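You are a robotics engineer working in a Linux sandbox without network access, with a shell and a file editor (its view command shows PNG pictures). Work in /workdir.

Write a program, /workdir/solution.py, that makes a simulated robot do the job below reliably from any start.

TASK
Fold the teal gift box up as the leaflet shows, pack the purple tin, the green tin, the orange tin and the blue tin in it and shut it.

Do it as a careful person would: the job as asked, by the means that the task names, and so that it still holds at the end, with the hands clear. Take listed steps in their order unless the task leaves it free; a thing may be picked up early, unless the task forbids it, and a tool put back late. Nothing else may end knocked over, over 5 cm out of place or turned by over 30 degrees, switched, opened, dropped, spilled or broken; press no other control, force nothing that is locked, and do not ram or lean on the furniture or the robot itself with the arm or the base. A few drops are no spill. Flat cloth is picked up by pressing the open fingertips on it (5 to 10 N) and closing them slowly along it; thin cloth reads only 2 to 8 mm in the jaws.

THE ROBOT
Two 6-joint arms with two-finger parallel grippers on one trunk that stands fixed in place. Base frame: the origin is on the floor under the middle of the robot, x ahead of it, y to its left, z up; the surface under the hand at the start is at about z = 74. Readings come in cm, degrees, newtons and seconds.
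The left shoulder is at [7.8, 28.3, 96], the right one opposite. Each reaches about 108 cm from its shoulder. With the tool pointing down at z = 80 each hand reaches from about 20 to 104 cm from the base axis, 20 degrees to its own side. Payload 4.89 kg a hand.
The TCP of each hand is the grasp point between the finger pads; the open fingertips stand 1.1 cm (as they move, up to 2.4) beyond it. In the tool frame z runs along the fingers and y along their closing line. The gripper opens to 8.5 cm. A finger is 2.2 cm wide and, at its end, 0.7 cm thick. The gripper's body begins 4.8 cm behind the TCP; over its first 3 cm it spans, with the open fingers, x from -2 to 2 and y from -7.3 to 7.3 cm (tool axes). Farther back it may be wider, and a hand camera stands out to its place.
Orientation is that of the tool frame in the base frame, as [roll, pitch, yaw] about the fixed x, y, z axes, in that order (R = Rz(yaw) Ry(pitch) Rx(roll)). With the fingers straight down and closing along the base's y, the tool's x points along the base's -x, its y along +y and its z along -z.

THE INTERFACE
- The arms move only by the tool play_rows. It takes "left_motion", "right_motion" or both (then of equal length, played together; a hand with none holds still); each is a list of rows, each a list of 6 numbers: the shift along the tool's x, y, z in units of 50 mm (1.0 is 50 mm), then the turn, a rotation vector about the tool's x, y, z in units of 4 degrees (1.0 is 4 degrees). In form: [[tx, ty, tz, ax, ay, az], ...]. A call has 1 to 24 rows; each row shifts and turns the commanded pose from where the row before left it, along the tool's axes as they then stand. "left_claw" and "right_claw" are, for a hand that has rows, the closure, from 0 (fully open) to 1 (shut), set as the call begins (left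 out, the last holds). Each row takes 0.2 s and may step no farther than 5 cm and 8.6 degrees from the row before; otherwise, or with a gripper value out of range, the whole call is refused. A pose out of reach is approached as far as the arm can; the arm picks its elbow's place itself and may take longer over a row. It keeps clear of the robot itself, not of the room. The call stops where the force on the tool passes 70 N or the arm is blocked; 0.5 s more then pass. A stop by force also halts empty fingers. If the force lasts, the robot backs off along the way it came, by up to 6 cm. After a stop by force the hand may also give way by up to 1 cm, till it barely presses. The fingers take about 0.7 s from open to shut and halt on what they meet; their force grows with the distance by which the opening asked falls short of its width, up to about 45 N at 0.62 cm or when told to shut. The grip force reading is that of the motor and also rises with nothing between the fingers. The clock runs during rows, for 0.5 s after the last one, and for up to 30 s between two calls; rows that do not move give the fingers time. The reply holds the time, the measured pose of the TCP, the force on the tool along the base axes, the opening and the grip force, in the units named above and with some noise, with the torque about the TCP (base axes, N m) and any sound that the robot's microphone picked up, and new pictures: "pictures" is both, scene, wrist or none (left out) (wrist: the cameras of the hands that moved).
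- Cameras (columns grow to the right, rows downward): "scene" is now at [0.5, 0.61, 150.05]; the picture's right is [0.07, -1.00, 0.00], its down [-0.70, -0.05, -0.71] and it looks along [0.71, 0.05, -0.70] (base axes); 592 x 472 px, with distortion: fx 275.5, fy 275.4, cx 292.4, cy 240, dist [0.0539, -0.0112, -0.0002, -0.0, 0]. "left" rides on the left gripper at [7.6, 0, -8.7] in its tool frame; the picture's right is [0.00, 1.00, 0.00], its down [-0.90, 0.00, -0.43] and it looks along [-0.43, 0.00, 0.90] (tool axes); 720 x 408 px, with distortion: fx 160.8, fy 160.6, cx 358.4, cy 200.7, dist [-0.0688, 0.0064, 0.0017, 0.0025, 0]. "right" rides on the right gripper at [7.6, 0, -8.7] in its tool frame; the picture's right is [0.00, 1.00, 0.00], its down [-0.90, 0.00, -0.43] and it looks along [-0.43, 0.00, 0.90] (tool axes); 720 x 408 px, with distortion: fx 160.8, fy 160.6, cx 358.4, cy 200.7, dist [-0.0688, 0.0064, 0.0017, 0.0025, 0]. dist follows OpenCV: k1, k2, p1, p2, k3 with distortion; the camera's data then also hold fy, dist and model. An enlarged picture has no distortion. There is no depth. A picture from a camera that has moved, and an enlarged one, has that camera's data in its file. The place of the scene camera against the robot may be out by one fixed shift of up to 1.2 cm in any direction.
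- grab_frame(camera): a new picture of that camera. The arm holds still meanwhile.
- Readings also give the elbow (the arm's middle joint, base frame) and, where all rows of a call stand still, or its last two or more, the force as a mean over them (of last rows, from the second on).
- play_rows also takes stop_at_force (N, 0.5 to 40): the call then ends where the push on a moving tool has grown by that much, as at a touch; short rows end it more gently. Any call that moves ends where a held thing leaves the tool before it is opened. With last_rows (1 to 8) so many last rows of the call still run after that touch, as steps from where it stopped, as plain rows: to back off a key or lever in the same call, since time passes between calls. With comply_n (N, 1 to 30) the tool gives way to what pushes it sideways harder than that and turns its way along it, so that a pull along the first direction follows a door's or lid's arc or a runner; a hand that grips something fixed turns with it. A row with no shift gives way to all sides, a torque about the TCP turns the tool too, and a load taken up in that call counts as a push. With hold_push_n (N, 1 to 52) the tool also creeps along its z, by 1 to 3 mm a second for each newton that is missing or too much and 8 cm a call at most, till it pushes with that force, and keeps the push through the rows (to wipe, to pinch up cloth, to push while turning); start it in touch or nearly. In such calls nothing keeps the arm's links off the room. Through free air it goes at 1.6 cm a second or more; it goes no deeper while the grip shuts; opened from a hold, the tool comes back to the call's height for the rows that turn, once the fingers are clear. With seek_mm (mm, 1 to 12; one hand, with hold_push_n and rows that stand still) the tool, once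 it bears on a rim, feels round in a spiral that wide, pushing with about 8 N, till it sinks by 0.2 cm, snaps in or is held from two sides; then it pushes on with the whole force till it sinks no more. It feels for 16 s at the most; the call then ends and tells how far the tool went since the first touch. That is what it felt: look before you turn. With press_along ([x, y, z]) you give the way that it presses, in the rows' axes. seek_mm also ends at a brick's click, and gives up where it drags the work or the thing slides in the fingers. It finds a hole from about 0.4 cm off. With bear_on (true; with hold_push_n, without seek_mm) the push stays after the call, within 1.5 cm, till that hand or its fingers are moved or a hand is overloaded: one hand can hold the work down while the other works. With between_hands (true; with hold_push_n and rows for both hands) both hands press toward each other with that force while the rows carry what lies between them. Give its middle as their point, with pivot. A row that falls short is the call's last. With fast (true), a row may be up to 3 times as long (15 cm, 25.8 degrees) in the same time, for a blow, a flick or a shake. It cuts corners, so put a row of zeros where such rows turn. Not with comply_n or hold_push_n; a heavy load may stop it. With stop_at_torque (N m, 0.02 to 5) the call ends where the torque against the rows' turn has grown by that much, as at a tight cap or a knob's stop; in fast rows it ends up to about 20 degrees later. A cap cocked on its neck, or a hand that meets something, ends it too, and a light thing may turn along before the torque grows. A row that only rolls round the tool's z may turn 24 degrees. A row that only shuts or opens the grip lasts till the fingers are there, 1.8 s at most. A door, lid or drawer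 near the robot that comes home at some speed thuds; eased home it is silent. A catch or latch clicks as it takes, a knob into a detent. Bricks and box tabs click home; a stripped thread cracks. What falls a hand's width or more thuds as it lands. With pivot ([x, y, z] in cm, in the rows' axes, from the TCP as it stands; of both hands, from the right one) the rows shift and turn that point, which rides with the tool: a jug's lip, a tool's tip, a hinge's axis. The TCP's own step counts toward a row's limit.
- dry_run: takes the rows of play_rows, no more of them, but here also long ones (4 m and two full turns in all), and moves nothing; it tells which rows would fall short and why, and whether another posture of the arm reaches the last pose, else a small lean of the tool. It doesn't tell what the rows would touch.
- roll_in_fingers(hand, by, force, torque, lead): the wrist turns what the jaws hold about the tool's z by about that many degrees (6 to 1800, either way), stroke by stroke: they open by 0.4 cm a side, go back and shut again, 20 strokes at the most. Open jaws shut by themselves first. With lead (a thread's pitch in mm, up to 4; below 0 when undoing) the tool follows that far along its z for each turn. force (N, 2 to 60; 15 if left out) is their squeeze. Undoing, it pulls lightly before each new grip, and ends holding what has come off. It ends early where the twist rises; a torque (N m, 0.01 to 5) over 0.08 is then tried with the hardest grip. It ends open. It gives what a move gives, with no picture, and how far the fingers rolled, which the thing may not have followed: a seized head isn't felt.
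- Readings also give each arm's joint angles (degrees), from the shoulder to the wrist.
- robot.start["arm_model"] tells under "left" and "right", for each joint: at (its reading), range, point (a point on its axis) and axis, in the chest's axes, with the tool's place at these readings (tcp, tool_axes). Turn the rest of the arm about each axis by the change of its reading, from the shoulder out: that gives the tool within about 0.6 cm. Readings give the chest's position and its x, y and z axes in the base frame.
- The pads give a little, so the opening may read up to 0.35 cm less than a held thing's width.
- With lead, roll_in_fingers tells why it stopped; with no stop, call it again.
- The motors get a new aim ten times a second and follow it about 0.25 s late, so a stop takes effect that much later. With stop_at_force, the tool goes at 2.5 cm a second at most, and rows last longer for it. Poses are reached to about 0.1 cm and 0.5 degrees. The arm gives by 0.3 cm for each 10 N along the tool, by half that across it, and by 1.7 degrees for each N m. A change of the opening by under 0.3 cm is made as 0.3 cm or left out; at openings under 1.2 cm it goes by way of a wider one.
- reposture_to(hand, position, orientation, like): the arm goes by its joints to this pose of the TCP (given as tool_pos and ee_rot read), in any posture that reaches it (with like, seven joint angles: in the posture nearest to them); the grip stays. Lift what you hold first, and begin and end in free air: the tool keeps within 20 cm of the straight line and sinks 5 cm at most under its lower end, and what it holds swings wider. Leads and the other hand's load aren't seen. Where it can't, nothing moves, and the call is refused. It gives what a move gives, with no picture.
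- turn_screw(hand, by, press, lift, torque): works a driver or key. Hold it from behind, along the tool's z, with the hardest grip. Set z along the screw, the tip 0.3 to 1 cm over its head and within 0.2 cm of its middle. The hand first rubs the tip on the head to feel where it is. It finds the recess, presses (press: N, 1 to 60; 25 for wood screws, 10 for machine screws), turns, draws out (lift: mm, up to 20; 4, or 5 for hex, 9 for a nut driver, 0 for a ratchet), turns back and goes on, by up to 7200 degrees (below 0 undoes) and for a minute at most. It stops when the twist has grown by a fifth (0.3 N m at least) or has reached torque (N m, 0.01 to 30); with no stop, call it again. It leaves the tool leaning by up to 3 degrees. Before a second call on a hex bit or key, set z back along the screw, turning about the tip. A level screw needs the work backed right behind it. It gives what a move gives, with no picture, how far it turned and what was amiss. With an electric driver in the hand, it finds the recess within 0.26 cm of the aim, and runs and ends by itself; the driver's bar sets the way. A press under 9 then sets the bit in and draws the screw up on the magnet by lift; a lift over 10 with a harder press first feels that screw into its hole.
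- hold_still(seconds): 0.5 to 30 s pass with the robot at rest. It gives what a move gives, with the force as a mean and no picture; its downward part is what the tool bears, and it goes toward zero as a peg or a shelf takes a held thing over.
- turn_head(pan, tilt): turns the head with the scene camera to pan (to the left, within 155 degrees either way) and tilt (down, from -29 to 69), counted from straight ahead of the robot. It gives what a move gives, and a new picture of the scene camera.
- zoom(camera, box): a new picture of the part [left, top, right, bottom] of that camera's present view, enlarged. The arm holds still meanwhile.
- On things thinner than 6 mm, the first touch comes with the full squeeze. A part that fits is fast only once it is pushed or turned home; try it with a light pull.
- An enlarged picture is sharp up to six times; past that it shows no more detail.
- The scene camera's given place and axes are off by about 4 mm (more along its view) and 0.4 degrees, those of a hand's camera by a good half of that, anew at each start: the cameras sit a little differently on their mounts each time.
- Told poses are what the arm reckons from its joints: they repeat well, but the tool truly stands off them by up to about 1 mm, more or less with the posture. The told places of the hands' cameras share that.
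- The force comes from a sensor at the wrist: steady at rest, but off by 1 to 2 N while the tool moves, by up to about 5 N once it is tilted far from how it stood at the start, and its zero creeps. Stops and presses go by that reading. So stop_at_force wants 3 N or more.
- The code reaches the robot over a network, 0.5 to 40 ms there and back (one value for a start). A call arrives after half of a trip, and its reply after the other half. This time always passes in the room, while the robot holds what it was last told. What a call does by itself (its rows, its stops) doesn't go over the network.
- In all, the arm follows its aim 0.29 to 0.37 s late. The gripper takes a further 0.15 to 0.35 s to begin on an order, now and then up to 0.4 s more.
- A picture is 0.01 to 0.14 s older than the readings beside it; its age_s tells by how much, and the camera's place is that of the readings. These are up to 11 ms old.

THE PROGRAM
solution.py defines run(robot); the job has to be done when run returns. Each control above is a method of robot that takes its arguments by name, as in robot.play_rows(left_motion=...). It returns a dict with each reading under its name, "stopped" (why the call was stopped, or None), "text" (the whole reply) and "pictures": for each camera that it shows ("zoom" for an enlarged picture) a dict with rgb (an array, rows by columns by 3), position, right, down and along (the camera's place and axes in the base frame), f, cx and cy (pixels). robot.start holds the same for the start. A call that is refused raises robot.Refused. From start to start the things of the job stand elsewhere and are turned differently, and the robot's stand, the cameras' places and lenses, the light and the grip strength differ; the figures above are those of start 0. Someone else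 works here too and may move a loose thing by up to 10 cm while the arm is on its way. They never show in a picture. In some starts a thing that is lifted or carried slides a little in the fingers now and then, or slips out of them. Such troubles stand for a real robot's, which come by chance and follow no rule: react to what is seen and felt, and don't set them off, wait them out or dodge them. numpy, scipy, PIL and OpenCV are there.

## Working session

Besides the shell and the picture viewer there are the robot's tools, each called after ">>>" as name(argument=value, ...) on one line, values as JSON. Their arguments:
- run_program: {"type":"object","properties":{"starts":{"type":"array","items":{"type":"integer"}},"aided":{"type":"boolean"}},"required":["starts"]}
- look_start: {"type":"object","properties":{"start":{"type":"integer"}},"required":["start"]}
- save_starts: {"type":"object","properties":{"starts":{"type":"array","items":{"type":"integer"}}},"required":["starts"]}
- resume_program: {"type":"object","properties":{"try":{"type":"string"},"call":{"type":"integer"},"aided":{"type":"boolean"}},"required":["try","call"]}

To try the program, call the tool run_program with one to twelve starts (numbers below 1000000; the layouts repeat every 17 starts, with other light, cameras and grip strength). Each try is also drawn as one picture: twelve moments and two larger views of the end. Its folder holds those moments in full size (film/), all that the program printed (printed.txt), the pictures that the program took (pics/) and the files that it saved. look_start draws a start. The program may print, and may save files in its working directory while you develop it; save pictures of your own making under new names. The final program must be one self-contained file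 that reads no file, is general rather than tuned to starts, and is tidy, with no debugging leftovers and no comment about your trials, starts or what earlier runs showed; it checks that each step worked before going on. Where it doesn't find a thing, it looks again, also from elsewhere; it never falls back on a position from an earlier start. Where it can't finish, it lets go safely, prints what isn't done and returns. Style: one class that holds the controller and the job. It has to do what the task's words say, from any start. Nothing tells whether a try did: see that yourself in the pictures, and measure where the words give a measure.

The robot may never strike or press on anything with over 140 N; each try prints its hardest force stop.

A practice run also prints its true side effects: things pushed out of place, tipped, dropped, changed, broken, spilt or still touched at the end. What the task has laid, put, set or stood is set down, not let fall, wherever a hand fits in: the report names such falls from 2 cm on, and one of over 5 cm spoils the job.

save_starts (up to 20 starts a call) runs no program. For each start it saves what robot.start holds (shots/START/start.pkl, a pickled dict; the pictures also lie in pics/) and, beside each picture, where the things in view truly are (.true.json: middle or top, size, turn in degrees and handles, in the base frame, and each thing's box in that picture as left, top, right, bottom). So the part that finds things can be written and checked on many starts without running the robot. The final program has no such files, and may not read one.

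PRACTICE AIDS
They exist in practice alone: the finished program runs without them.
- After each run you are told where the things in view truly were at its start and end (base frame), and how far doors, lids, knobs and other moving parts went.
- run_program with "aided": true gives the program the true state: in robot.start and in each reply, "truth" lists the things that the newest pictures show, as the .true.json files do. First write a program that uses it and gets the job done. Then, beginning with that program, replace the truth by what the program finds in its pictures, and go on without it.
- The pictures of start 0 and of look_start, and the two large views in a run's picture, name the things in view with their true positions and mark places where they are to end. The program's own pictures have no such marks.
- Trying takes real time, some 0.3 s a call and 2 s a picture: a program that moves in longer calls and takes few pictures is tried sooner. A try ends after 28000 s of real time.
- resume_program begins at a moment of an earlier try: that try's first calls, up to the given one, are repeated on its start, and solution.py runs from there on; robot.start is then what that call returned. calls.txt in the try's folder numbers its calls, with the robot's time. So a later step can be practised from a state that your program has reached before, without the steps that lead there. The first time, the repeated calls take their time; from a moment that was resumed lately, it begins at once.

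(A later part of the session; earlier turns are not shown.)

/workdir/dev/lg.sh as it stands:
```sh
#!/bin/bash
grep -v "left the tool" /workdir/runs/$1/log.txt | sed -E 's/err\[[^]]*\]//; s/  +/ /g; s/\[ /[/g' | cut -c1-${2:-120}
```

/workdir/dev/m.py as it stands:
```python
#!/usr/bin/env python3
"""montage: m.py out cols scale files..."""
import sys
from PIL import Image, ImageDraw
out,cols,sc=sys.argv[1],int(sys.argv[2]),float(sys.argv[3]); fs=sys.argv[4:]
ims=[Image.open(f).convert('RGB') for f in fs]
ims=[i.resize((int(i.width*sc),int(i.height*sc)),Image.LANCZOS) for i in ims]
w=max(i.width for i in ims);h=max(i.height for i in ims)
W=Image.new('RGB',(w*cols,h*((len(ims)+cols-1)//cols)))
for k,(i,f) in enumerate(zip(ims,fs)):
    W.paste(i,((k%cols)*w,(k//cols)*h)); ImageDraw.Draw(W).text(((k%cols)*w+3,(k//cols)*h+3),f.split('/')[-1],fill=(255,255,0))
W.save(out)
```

>>> run_program(starts=[42,43,45,50], aided=true)

```text
start 42: the program ran to its end; ended at 908 s after 454 calls; force stops 0; side effects: none; picture: runs/150_start42/film.png
truly, at the start (base frame, cm): teal gift box middle [79.2, -15.5, 74.1], turned 22.0 degrees; purple tin middle [68.1, -38.1, 75.1], turned -109.0 degrees; teal gift box inside top [79.1, -15.3, 74.3], turned 22.0 degrees; green tin middle [70.5, 23.7, 75.1], turned 29.0 degrees; orange tin middle [93.4, -38.6, 75.1], turned -25.0 degrees; blue tin middle [81.1, 29.6, 75.1], turned 25.0 degrees; teal gift box left front ear middle [73.7, -29.5, 74.1], turned to -0.0 degrees (shut 90.0, open 0.0); teal gift box left side middle [69.6, -19.2, 74.1], turned to 0.0 degrees (shut 90.0, open 0.0); teal gift box front wall middle [83.2, -25.5, 74.1], turned to -0.0 degrees (shut 90.0, open 0.0); teal gift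 box wall top middle [84.1, -27.8, 74.1], turned to 0.0 degrees (shut 90.0, open 0.0); teal gift box left back ear middle [65.7, -9.2, 74.1], turned to 0.0 degrees (shut 90.0, open 0.0); teal gift box inner wall middle [85.0, -30.1, 74.1], turned to 0.0 degrees (shut 90.0, open 0.0); teal gift box lid flap middle [67.8, 13.4, 74.1], turned to 0.0 degrees (shut 90.0, open 0.0); teal gift box back wall middle [75.2, -5.4, 74.1], turned to -0.0 degrees (shut 90.0, open 0.0); teal gift box left lid wing middle [62.6, 1.0, 74.1], turned to 0.0 degrees (shut 90.0, open 0.0); teal gift box right front ear middle [92.8, -21.9, 74.1], turned to -0.0 degrees (shut 90.0, open 0.0)
truly, at the end (base frame, cm): teal gift box middle [71.2, -6.8, 74.1], turned 0.0 degrees; purple tin middle [74.2, -9.8, 75.4], turned -157.0 degrees; orange tin middle [67.8, -10.3, 75.4], turned 18.0 degrees; blue tin middle [68.1, -3.7, 75.4], turned -10.0 degrees
truly, parts that move: teal gift box left front ear turns from 90 (shut) to 0 (open) degrees: -0 at the start, -21.3 to 160.1 on the way, 89.5 at the end; teal gift box left side turns from 90 (shut) to 0 (open) degrees: 0 at the start, 0 to 143.6 on the way, 89.2 at the end; teal gift box front wall turns from 90 (shut) to 0 (open) degrees: -0 at the start, -0.2 to 93.6 on the way, 89.3 at the end; teal gift box wall top turns from 90 (shut) to 0 (open) degrees: 0 at the start, 0 to 97.8 on the way, 90.2 at the end; teal gift box left back ear turns from 90 (shut) to 0 (open) degrees: 0 at the start, -21.2 to 151.4 on the way, 89.3 at the end; teal gift box inner wall turns from 90 (shut) to 0 (open) degrees: 0 at the start, 0 to 109.6 on the way, 88.9 at the end; teal gift box lid flap turns from 90 (shut) to 0 (open) degrees: 0 at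 the start, 0 to 99.2 on the way, 86.4 at the end; teal gift box back wall turns from 90 (shut) to 0 (open) degrees: -0 at the start, -0.2 to 87.1 on the way, 87.1 at the end
_wings: forced
The box is folded, packed and shut.
nS89 fS89 nFe90 fFe90 FW89 WT90 IW89 nBe89 fBe85 nW96 fW95 fl86 BW87 lid93

start 43: the program ran to its end; ended at 834 s after 393 calls; force stops 0; side effects: none; picture: runs/150_start43/film.png
truly, at the start (base frame, cm): teal gift box middle [73.8, 3.3, 74.1], turned 172.0 degrees; purple tin middle [80.6, -37.0, 75.1], turned 118.0 degrees; teal gift box inside top [73.8, 3.1, 74.3], turned 172.0 degrees; green tin middle [77.3, 30.3, 75.1], turned -110.0 degrees; orange tin middle [68.4, -39.8, 75.1], turned 86.0 degrees; blue tin middle [95.5, 27.4, 75.1], turned -130.0 degrees; teal gift box right lid wing middle [61.6, -16.6, 74.1], turned to 0.0 degrees (shut 90.0, open 0.0); teal gift box lid flap middle [69.5, -27.4, 74.1], turned to 0.0 degrees (shut 90.0, open 0.0); teal gift box lid middle [70.9, -17.6, 74.1], turned to 0.0 degrees (shut 90.0, open 0.0); teal gift box right back ear middle [62.1, -6.0, 74.1], turned to 0.0 degrees (shut 90.0, open 0.0); teal gift box right front ear middle [65.1, 15.6, 74.1], turned to -0.0 degrees (shut 90.0, open 0.0); teal gift box back wall middle [72.3, -7.4, 74.1], turned to -0.0 degrees (shut 90.0, open 0.0); teal gift box left lid wing middle [80.1, -19.2, 74.1], turned to 0.0 degrees (shut 90.0, open 0.0); teal gift box wall top middle [75.6, 16.5, 74.1], turned to -0.0 degrees (shut 90.0, open 0.0); teal gift box inner wall middle [76.0, 18.9, 74.1], turned to 0.0 degrees (shut 90.0, open 0.0); teal gift box front wall middle [75.3, 14.0, 74.1], turned to -0.0 degrees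 (shut 90.0, open 0.0)
truly, at the end (base frame, cm): teal gift box middle [71.3, 7.0, 74.1], turned -178.0 degrees; purple tin middle [74.7, 3.6, 75.4], turned 72.0 degrees; teal gift box inside top [71.3, 6.8, 74.3], turned -178.0 degrees; green tin middle [74.4, 10.2, 75.4], turned -54.0 degrees; orange tin middle [68.5, 3.6, 75.4], turned 131.0 degrees; blue tin middle [68.1, 9.8, 75.4], turned -164.0 degrees
truly, parts that move: teal gift box right lid wing turns from 90 (shut) to 0 (open) degrees: 0 at the start, 0 to 160.5 on the way, 95.1 at the end; teal gift box lid flap turns from 90 (shut) to 0 (open) degrees: 0 at the start, 0 to 97.3 on the way, 86.2 at the end; teal gift box lid turns from 90 (shut) to 0 (open) degrees: 0 at the start, -3 to 93.2 on the way, 93.2 at the end; teal gift box right back ear turns from 90 (shut) to 0 (open) degrees: 0 at the start, -14.2 to 150.3 on the way, 89.3 at the end; teal gift box right front ear turns from 90 (shut) to 0 (open) degrees: -0 at the start, -14.2 to 161.2 on the way, 89.5 at the end; teal gift box back wall turns from 90 (shut) to 0 (open) degrees: -0 at the start, -0.2 to 87.1 on the way, 87.1 at the end; teal gift box left lid wing turns from 90 (shut) to 0 (open) degrees: 0 at the start, 0 to 159.6 on the way, 94.4 at the end; teal gift box wall top turns from 90 (shut) to 0 (open) degrees: -0 at the start, -0 to 98 on the way, 91 at the end
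_wings: forced
The box is folded, packed and shut.
nS89 fS89 nFe90 fFe90 FW89 WT91 IW88 nBe89 fBe87 nW95 fW94 fl86 BW87 lid93

start 45: the program ran to its end; ended at 898 s after 440 calls; force stops 0; side effects: none; picture: runs/150_start45/film.png
truly, at the start (base frame, cm): teal gift box middle [78.5, -9.0, 74.1], turned 14.0 degrees; purple tin middle [81.8, -32.9, 75.1], turned 172.0 degrees; teal gift box inside top [78.4, -8.9, 74.3], turned 14.0 degrees; green tin middle [71.9, 29.6, 75.1], turned 26.0 degrees; orange tin middle [73.7, -35.8, 75.1], turned 120.0 degrees; blue tin middle [88.8, 32.5, 75.1], turned 161.0 degrees; teal gift box left front ear middle [71.2, -22.3, 74.1], turned to -0.0 degrees (shut 90.0, open 0.0); teal gift box left lid wing middle [64.1, 9.4, 74.1], turned to 0.0 degrees (shut 90.0, open 0.0); teal gift box left side middle [68.5, -11.6, 74.1], turned to 0.0 degrees (shut 90.0, open 0.0); teal gift box lid flap middle [70.7, 21.0, 74.1], turned to 0.0 degrees (shut 90.0, open 0.0); teal gift box lid middle [73.2, 11.4, 74.1], turned to 0.0 degrees (shut 90.0, open 0.0); teal gift box left back ear middle [65.8, -1.2, 74.1], turned to 0.0 degrees (shut 90.0, open 0.0); teal gift box front wall middle [81.2, -19.5, 74.1], turned to -0.0 degrees (shut 90.0, open 0.0); teal gift box wall top middle [81.8, -21.9, 74.1], turned to 0.0 degrees (shut 90.0, open 0.0); teal gift box inner wall middle [82.4, -24.3, 74.1], turned to 0.0 degrees (shut 90.0, open 0.0); teal gift box back wall middle [75.8, 1.5, 74.1], turned to -0.0 degrees (shut 90.0, open 0.0)
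truly, at the end (base frame, cm): teal gift box middle [75.9, -6.9, 74.1], turned 1.0 degrees; purple tin middle [79.5, -10.3, 75.4], turned 121.0 degrees; orange tin middle [73.2, -9.5, 75.4], turned 161.0 degrees; blue tin middle [72.5, -3.5, 75.4], turned -44.0 degrees
truly, parts that move: teal gift box left front ear turns from 90 (shut) to 0 (open) degrees: -0 at the start, -22.1 to 161.8 on the way, 89.5 at the end; teal gift box left lid wing turns from 90 (shut) to 0 (open) degrees: 0 at the start, 0 to 158.8 on the way, 94 at the end; teal gift box left side turns from 90 (shut) to 0 (open) degrees: 0 at the start, 0 to 143.9 on the way, 89.2 at the end; teal gift box lid flap turns from 90 (shut) to 0 (open) degrees: 0 at the start, 0 to 94.1 on the way, 86.4 at the end; teal gift box lid turns from 90 (shut) to 0 (open) degrees: 0 at the start, -3 to 92.9 on the way, 92.9 at the end; teal gift box left back ear turns from 90 (shut) to 0 (open) degrees: 0 at the start, -22 to 150.5 on the way, 89.3 at the end; teal gift box front wall turns from 90 (shut) to 0 (open) degrees: -0 at the start, -0.2 to 94.7 on the way, 89.3 at the end; teal gift box wall top turns from 90 (shut) to 0 (open) degrees: 0 at the start, 0 to 95.6 on the way, 90 at the end
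_wings: forced
The box is folded, packed and shut.
nS89 fS89 nFe90 fFe90 FW89 WT90 IW89 nBe89 fBe84 nW94 fW95 fl86 BW87 lid93

start 50: the program ran to its end; ended at 1035 s after 518 calls; force stops 0; side effects: none; picture: runs/150_start50/film.png
truly, at the start (base frame, cm): teal gift box middle [72.5, 7.2, 74.1], turned 86.0 degrees; purple tin middle [65.1, -11.7, 75.1], turned 47.0 degrees; teal gift box inside top [72.4, 7.2, 74.3], turned 86.0 degrees; green tin middle [89.9, 27.4, 75.1], turned 61.0 degrees; orange tin middle [57.3, -17.6, 75.1], turned 119.0 degrees; blue tin middle [104.9, 23.8, 75.1], turned 132.0 degrees; teal gift box right back ear middle [62.6, 18.3, 74.1], turned to 0.0 degrees (shut 90.0, open 0.0); teal gift box right side middle [73.3, 17.5, 74.1], turned to 0.0 degrees (shut 90.0, open 0.0); teal gift box right lid wing middle [51.9, 18.2, 74.1], turned to 0.0 degrees (shut 90.0, open 0.0); teal gift box left back ear middle [61.0, -2.2, 74.1], turned to 0.0 degrees (shut 90.0, open 0.0); teal gift box back wall middle [61.7, 8.0, 74.1], turned to -0.0 degrees (shut 90.0, open 0.0); teal gift box left side middle [71.7, -3.1, 74.1], turned to 0.0 degrees (shut 90.0, open 0.0); teal gift box lid middle [51.5, 8.9, 74.1], turned to -0.0 degrees (shut 90.0, open 0.0); teal gift box left lid wing middle [50.5, -0.5, 74.1], turned to 0.0 degrees (shut 90.0, open 0.0); teal gift box right front ear middle [84.3, 16.6, 74.1], turned to -0.0 degrees (shut 90.0, open 0.0); teal gift box left front ear middle [82.7, -3.9, 74.1], turned to -0.0 degrees (shut 90.0, open 0.0)
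truly, at the end (base frame, cm): teal gift box middle [69.6, 12.4, 74.1], turned 137.0 degrees; purple tin middle [69.4, 7.7, 75.4], turned 96.0 degrees; teal gift box inside top [69.5, 12.3, 74.3], turned 137.0 degrees; green tin middle [73.9, 12.5, 75.4], turned 81.0 degrees; orange tin middle [65.0, 12.1, 75.4], turned 96.0 degrees; blue tin middle [69.3, 16.8, 75.4], turned 56.0 degrees
truly, parts that move: teal gift box right back ear turns from 90 (shut) to 0 (open) degrees: 0 at the start, -14.3 to 149.7 on the way, 89.3 at the end; teal gift box right side turns from 90 (shut) to 0 (open) degrees: 0 at the start, 0 to 141.2 on the way, 89.3 at the end; teal gift box right lid wing turns from 90 (shut) to 0 (open) degrees: 0 at the start, 0 to 161 on the way, 95.3 at the end; teal gift box left back ear turns from 90 (shut) to 0 (open) degrees: 0 at the start, -18 to 148.4 on the way, 84.7 at the end; teal gift box back wall turns from 90 (shut) to 0 (open) degrees: -0 at the start, -0.2 to 87.2 on the way, 87.2 at the end; teal gift box left side turns from 90 (shut) to 0 (open) degrees: 0 at the start, 0 to 142.4 on the way, 89.2 at the end; teal gift box lid turns from 90 (shut) to 0 (open) degrees: -0 at the start, -3 to 94 on the way, 94 at the end; teal gift box left lid wing turns from 90 (shut) to 0 (open) degrees: 0 at the start, 0 to 161.3 on the way, 95.4 at the end
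_wings: forced
The box is folded, packed and shut.
nS89 fS89 nFe90 fFe90 FW89 WT90 IW88 nBe89 fBe85 nW95 fW95 fl86 BW87 lid94
```

```bash
cd /workdir; for s in 42 50; do echo "== $s"; dev/lg.sh 150_start$s 150 | sed -n '/<< fold_back_ears/,$p' | grep -vE "scores|examine|pick|crack"; done
```

```text
== 42
[198 404s] << fold_back_ears True
[205 417s] look [71.13 -7.02 90.65] s0.88 
[217 443s] look [71.16 -7.06 90.58] s0.88 fl29/31
[224 456s] look [71.21 -7.02 90.63] s0.90 
[231 475s] look [71.22 -7.02 90.67] s0.91 BW0/0
[238 494s] look [71.26 -7.02 90.86] s0.88 BW35/33
[238 494s] << fold_back_wall True
[242 501s] tin green [69.74 29.58] true [69.8, 29.8, 75.1]
[261 531s] look [71.28 -7.09 90.75] s0.90 
[265 531s] slide [1.95 0.03 0.00]
[272 546s] look [73.03 -7.07 90.27] s0.89 
[276 546s] slid nS89 fS89 nFe90 fFe90 FW89 WT90 IW89 nBe87 fBe85 fl31
[280 546s] slide [-2.60 0.00 0.00]
[287 562s] look [70.94 -7.06 90.72] s0.90 
[296 577s] look [70.98 -7.02 90.63] s0.89 
[310 614s] look [71.06 -6.98 90.82] s0.89 fW96/95
[310 614s] TROUBLE ['_wings:1683', 'fold_wings_and_flap:1403', '_until:1677'] RuntimeError('forced')
[316 624s] look [70.99 -7.04 90.77] s0.91 
[325 640s] look [71.06 -7.01 90.77] s0.88 
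[339 676s] look [71.14 -7.00 90.39] s0.90 nW96/97
[346 692s] look [71.16 -7.01 90.43] s0.90 fl50/50
[353 705s] look [71.11 -7.01 90.36] s0.91 
[360 724s] look [71.14 -7.01 90.36] s0.90 BW35/33
[360 724s] << _wings True
[364 731s] look [71.15 -7.08 90.29] s0.92 
[382 762s] look [71.15 -7.09 90.30] s0.91 
[401 797s] look [71.14 -7.09 90.30] s0.91 
[419 830s] look [71.15 -7.09 90.29] s0.91 
[438 865s] look [71.15 -7.09 90.31] s0.90 
[438 865s] << pack_tins True
[439 865s] look [71.19 -7.09 90.18] s0.89 fl51/51 BW32/33 lid2/2
[443 876s] look [71.17 -7.08 90.22] s0.91 
[454 908s] look [71.13 -7.02 90.33] s0.87 fl88/86 BW85/87 lid95/93
[454 908s] << shut_lid True
[454 908s] end nS89 fS89 nFe90 fFe90 FW89 WT90 IW89 nBe89 fBe85 nW96 fW95 fl86 BW87 lid93
== 50
[206 427s] << fold_back_ears True
[213 440s] look [68.14 10.48 226.27] s0.86 
[227 469s] look [68.41 10.69 226.35] s0.86 fl30/28
[234 481s] look [68.45 10.71 226.35] s0.90 
[241 500s] look [68.51 10.71 226.34] s0.88 BW0/0
[248 520s] look [68.59 10.73 226.40] s0.88 BW34/34
[248 520s] << fold_back_wall True
[256 529s] slide [3.14 -0.21 0.00]
[264 547s] look [71.30 10.73 226.91] s0.87 
[268 547s] slid nS89 fS89 nFe90 fFe90 FW89 WT90 IW89 nBe87 fBe85 fl29
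[272 547s] slide [-3.52 -0.21 0.00]
[279 563s] look [68.39 10.49 226.76] s0.89 
[288 579s] look [68.33 10.50 226.82] s0.86 
[302 617s] look [68.40 10.55 226.60] s0.86 fW96/96
[302 617s] TROUBLE ['_wings:1683', 'fold_wings_and_flap:1403', '_until:1677'] RuntimeError('forced')
[309 628s] look [68.50 10.54 226.52] s0.90 
[318 644s] look [68.41 10.54 226.61] s0.87 
[332 681s] look [68.53 10.59 227.09] s0.87 nW96/96
[339 697s] look [68.57 10.61 227.12] s0.87 fl48/48
[346 710s] look [68.62 10.56 227.00] s0.91 
[353 728s] look [68.70 10.57 227.03] s0.89 BW34/34
[353 728s] << _wings True
[358 738s] look [68.72 10.58 227.00] s0.89 
 ['heard: thud']
[372 762s] look [68.73 10.58 226.99] s0.89 
[376 762s] tin purple [51.00 -26.15] true [52.7, -15.7, 76.3]
[386 779s] grip [50.97 -26.32 73.99] -161 40.0
[393 796s] look [69.64 12.54 226.94] s0.87 
[394 796s] tin purple [48.15 -26.00] true [47.9, -25.9, 75.1]
[413 832s] look [69.63 12.54 226.91] s0.86 
[427 855s] look [69.63 12.53 226.92] s0.86 
[428 855s] tin green [85.62 22.73] true [85.7, 22.6, 75.1]
[445 887s] look [69.63 12.54 226.93] s0.87 
[465 922s] look [69.63 12.55 226.91] s0.87 
[472 930s] grip [104.89 24.01 73.99] 170 40
[476 940s] grip [88.92 29.00 73.99] 171 40.0
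[483 956s] look [69.64 12.53 226.94] s0.87 
[501 989s] look [69.64 12.54 226.91] s0.86 
[501 989s] << pack_tins True
[502 989s] look [69.65 12.55 226.88] s0.87 fl48/48 BW29/29 lid-1/-1
[506 1000s] look [69.63 12.53 226.91] s0.87 
[518 1035s] look [69.56 12.55 226.66] s0.82 fl88/86 BW87/87 lid94/94
[518 1035s] << shut_lid True
[518 1035s] end nS89 fS89 nFe90 fFe90 FW89 WT90 IW88 nBe89 fBe85 nW95 fW95 fl86 BW87 lid94
```

```bash
cd /workdir; dev/lg.sh 150_start50 170 | sed -n '/<< _wings True/,/tin green/p'; dev/lg.sh 150_start50 170 | sed -n '1,/slide/p' | grep -v examine; sed -n 356,396p runs/150_start50/calls.txt | awk '{printf "%s:%s:%s ", $1,$2,substr($4,1,4)}'; ls runs/150_start50/pics/*.png | tail -62 | head -30 | xargs -n1 basename | tr '\n' ' '; ls runs/150_start50/film
```

```text
[353 728s] << _wings True
[358 738s] look [68.72 10.58 227.00] s0.89 
[365 744s] examine purple (array([12.09, 38.94, 0.00]), array([0.00, 0.00, 1.00])) err [0.00 0.15 -0.01]
[369 754s] pick purple [51.00 -26.15] ('right', np.float64(15.0)) 4.6
 ['heard: thud']
[372 762s] look [68.73 10.58 226.99] s0.89 
[376 762s] tin purple [51.00 -26.15] true [52.7, -15.7, 76.3]
[382 768s] examine purple (array([6.09, 29.80, 1.13]), array([-0.32, 0.95, 0.04])) err [0.16 0.34 -0.08]
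[386 779s] pick purple [52.86 -15.36] ('right', np.float64(40.0)) 4.6
[386 779s] grip [50.97 -26.32 73.99] -161 40.0
[393 796s] look [69.64 12.54 226.94] s0.87 
[394 796s] tin purple [48.15 -26.00] true [47.9, -25.9, 75.1]
[400 802s] examine purple (array([10.15, 42.78, 0.00]), array([0.00, 0.00, 1.00])) err [-0.06 0.25 -0.01]
[404 811s] pick purple [47.84 -25.65] ('right', np.float64(15.0)) 4.6
[413 832s] look [69.63 12.54 226.91] s0.86 
[420 839s] examine green (array([4.54, -24.84, 0.00]), array([0.00, 0.00, 1.00])) err [0.02 0.18 -0.01]
[424 849s] pick green [89.92 27.58] ('left', np.float64(15.0)) 4.6
[427 855s] look [69.63 12.53 226.92] s0.86 
[428 855s] tin green [85.62 22.73] true [85.7, 22.6, 75.1]
[17 36s] << survey True
[19 36s] tin purple [65.25 -11.57] true [65.1, -11.7, 75.1]
[20 36s] tin green [89.77 27.52] true [89.9, 27.4, 75.1]
[22 36s] tin orange [57.53 -17.42] true [57.3, -17.6, 75.1]
[23 36s] tin blue [104.67 23.92] true [104.9, 23.8, 75.1]
[33 53s] pick purple [65.04 -11.52] ('right', np.float64(15.0)) 4.6
[49 84s] pick orange [57.34 -17.33] ('right', np.float64(15.0)) 4.6
[56 99s] look [72.44 7.33 175.59] s0.90 
[60 99s] slide [-4.66 3.19 49.66]
356:736.2:play 357:738.3:play 358:738.3:zoom 359:738.5:zoom 360:742.0:play 361:742.0:grab 362:742.0:zoom 363:744.2:play 364:744.2:grab 365:744.2:zoom 366:747.8:play 367:750.5:play 368:752.7:play 369:753.5:play 370:757.7:play 371:761.7:play 372:761.7:zoom 373:761.9:zoom 374:761.9:zoom 375:762.0:zoom 376:762.0:zoom 377:765.5:play 378:765.5:grab 379:765.5:zoom 380:767.8:play 381:767.8:grab 382:767.8:zoom 383:773.3:play 384:776.0:play 385:778.4:play 386:779.3:play 387:784.4:play 388:785.5:play 389:788.9:play 390:790.6:play 391:791.8:play 392:795.6:play 393:795.6:zoom 394:795.8:zoom 395:799.3:play 396:799.3:grab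 356_zoom.png 357_zoom.png 363_zoom.png 378_zoom.png 385_zoom.png 393_zoom.png 400_zoom.png 405_zoom.png 406_zoom.png 409_right.png 410_zoom.png 412_right.png 413_zoom.png 420_zoom.png 421_zoom.png 422_zoom.png 423_zoom.png 424_zoom.png 426_right.png 427_zoom.png 429_right.png 430_zoom.png 442_zoom.png 443_zoom.png 445_right.png 446_zoom.png 448_right.png 449_zoom.png 463_zoom.png 464_zoom.png 00_0s.png
01_37s.png
02_75s.png
03_113s.png
04_171s.png
05_248s.png
06_346s.png
07_485s.png
08_667s.png
09_784s.png
10_922s.png
11_1035s.png
```

```bash
cd /workdir/runs/150_start50; python3 ../../dev/m.py /workdir/pics/a.png 3 0.7 pics/405_zoom.png pics/420_zoom.png pics/427_zoom.png pics/430_zoom.png film/09_784s.png pics/442_zoom.png
```

```text
(no output)
```

View /workdir/pics/a.png

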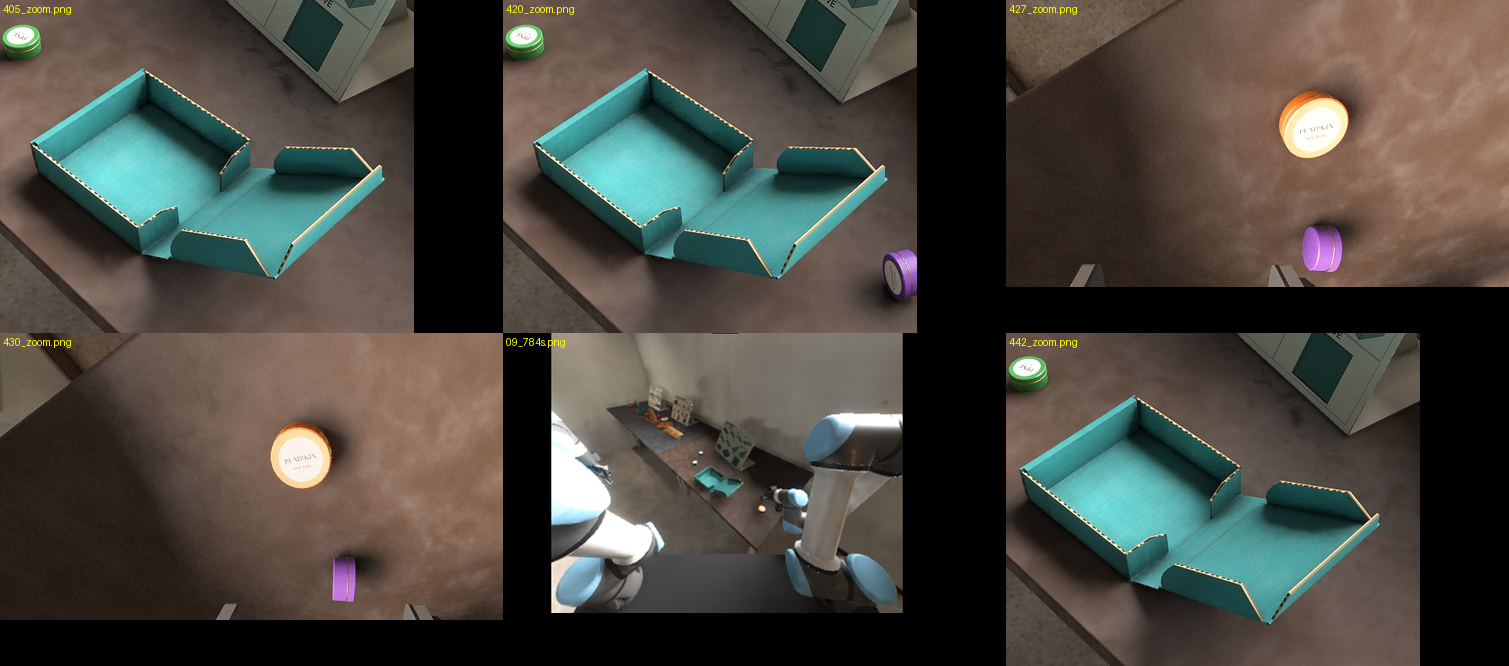

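```bash
cd /workdir/dev; ./mk.sh p1.py p2.py p3.py p4.py p5.py; cp ../solution.py old/final_v5.py; cp p[1-5].py old/v8/; awk 'length>120{print FILENAME":"FNR}' ../solution.py; python3 -m pyflakes ../solution.py 2>&1 | head; grep -n "#" ../solution.py; grep -nE "truth|open\(|pickle|Dbg" ../solution.py; wc -l ../solution.py; sed -n '/def pin_floor/,/packing and shutting/p' ../solution.py; tail -32 ../solution.py
```

```text
python3.13: No module named pyflakes
20:# Balls (x, y, z from the fingertips in tool axes, radius) that hold a hand opened for a tin.
28:# How high over a thing the fingertips pass, so that even a tin that has slid to their very ends clears it.
555:    # ---------------------------------------------------------------- moving
709:    # ---------------------------------------------------------------- seeing
860:    # ---------------------------------------------------------------- tins
1081:    # ---------------------------------------------------------------- sliding the blank
1147:    # ---------------------------------------------------------------- folding
1407:    # ---------------------------------------------------------------- packing and shutting
1511:    # ---------------------------------------------------------------- the whole job
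1559 ../solution.py
    def pin_floor(self):
        self.bring_to_work(1.5)
        self.stand_by(self.lid_hand)
        self.hold_down(self.front_hand, -1.9, 25)

    def pin_lid(self):
        self.bring_to_work(1.5)
        self.stand_by(self.lid_hand)
        self.hold_down(self.front_hand, 17.5, 48, lean=30)

    def fold_back_ears(self):
        """The leaflet's step 6."""
        self.pin_floor()
        for word in ('near', 'far'):
            self.fold_until(self.lid_hand, f'{word} back ear', 70, self.fold_ear, 155, 7)

    def swing_lid_up(self, hand, name):
        """Hook one pad under the flap and swing the back wall upright, with the lid on it."""
        rest, flap = self.folds[name], self.folds['flap']

        def hook(wall, bend=0, by=(0, 0, 0)):
            along, behind = slope(Y, wall + bend + flap)
            crease = np.array([0, 8.65, CARD / 2]) + 4.35 * slope(Y, wall)[0] + 16.25 * slope(Y, wall + bend)[0]
            return self.finger(crease + 2 * along + CARD / 2 * behind + 3.75 * slope(Y, 135)[0] + by, leaning(Y, 45))

        self.travel(hand, hook(rest, by=(0, 3, -0.2)), self.box_height() + 4, opening=7.5)
        self.go(hand, hook(rest, by=(0, 0.2, -0.2)), step=1, rest=1)
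        self.go(hand, *[hook(wall, 10) for wall in np.linspace(rest, 86, 12)], step=2.5, rest=5)
        self.go(hand, *map(hook, np.linspace(86, 30, 8)), hook(30, by=(0, 5, 3)), step=3)
        self.folds[name] = 33.0

    def fold_back_wall(self):
        """The leaflet's step 7. The flap is turned up a little first, to have something to lift the lid by."""
        if self.folds['flap'] < 24:
            self.pin_lid()
            self.fold_until(self.lid_hand, 'flap', 24, self.fold_over, 0, 65, 0)
        self.pin_floor()
        self.fold_until(self.lid_hand, 'back wall', 18, self.swing_lid_up)

    def fold_wings_and_flap(self):
        """The leaflet's step 8, with the lid laid back on the table; the back wall is raised again if it stays down.

        The flap is left springy, so that it holds the lid shut.
        """
        self.pin_lid()
        for word in ('far', 'near'):
            self.fold_until(self.lid_hand, f'{word} wing', 87, self.fold_over, 23, 167, 8)
        self.fold_until(self.lid_hand, 'flap', 39, self.fold_over, 0, 100, 0)
        self.fold_back_wall()

    # ---------------------------------------------------------------- packing and shutting
    def attempt(self, step):
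        """Take a step. Where it fails, let go, look at the box afresh and take the step again."""
        for failures in range(4):
            try:
                if failures and step != self.survey:
                    self.look()
                step()
                return True
            except (RuntimeError, ValueError, self.robot.Refused) as trouble:
                print(f'{step.__name__}: {trouble}')
                self.let_go()
        return False

    def run(self):
        steps = {
            'finding the blank': self.survey,
            'folding the sides and the front': self.fold_tray,
            'folding the back ears': self.fold_back_ears,
            'raising the back wall': self.fold_back_wall,
            "folding the lid's wings and flap": self.fold_wings_and_flap,
            'packing the tins': self.pack_tins,
            'shutting the lid': self.shut_lid,
        }
        for done, step in enumerate(steps.values()):
            if not self.attempt(step):
                print(f"Not done: {', '.join(list(steps)[done:])}.")
                return
        print('The box is folded, packed and shut.')


def run(robot):
    GiftBoxJob(robot).run()
```

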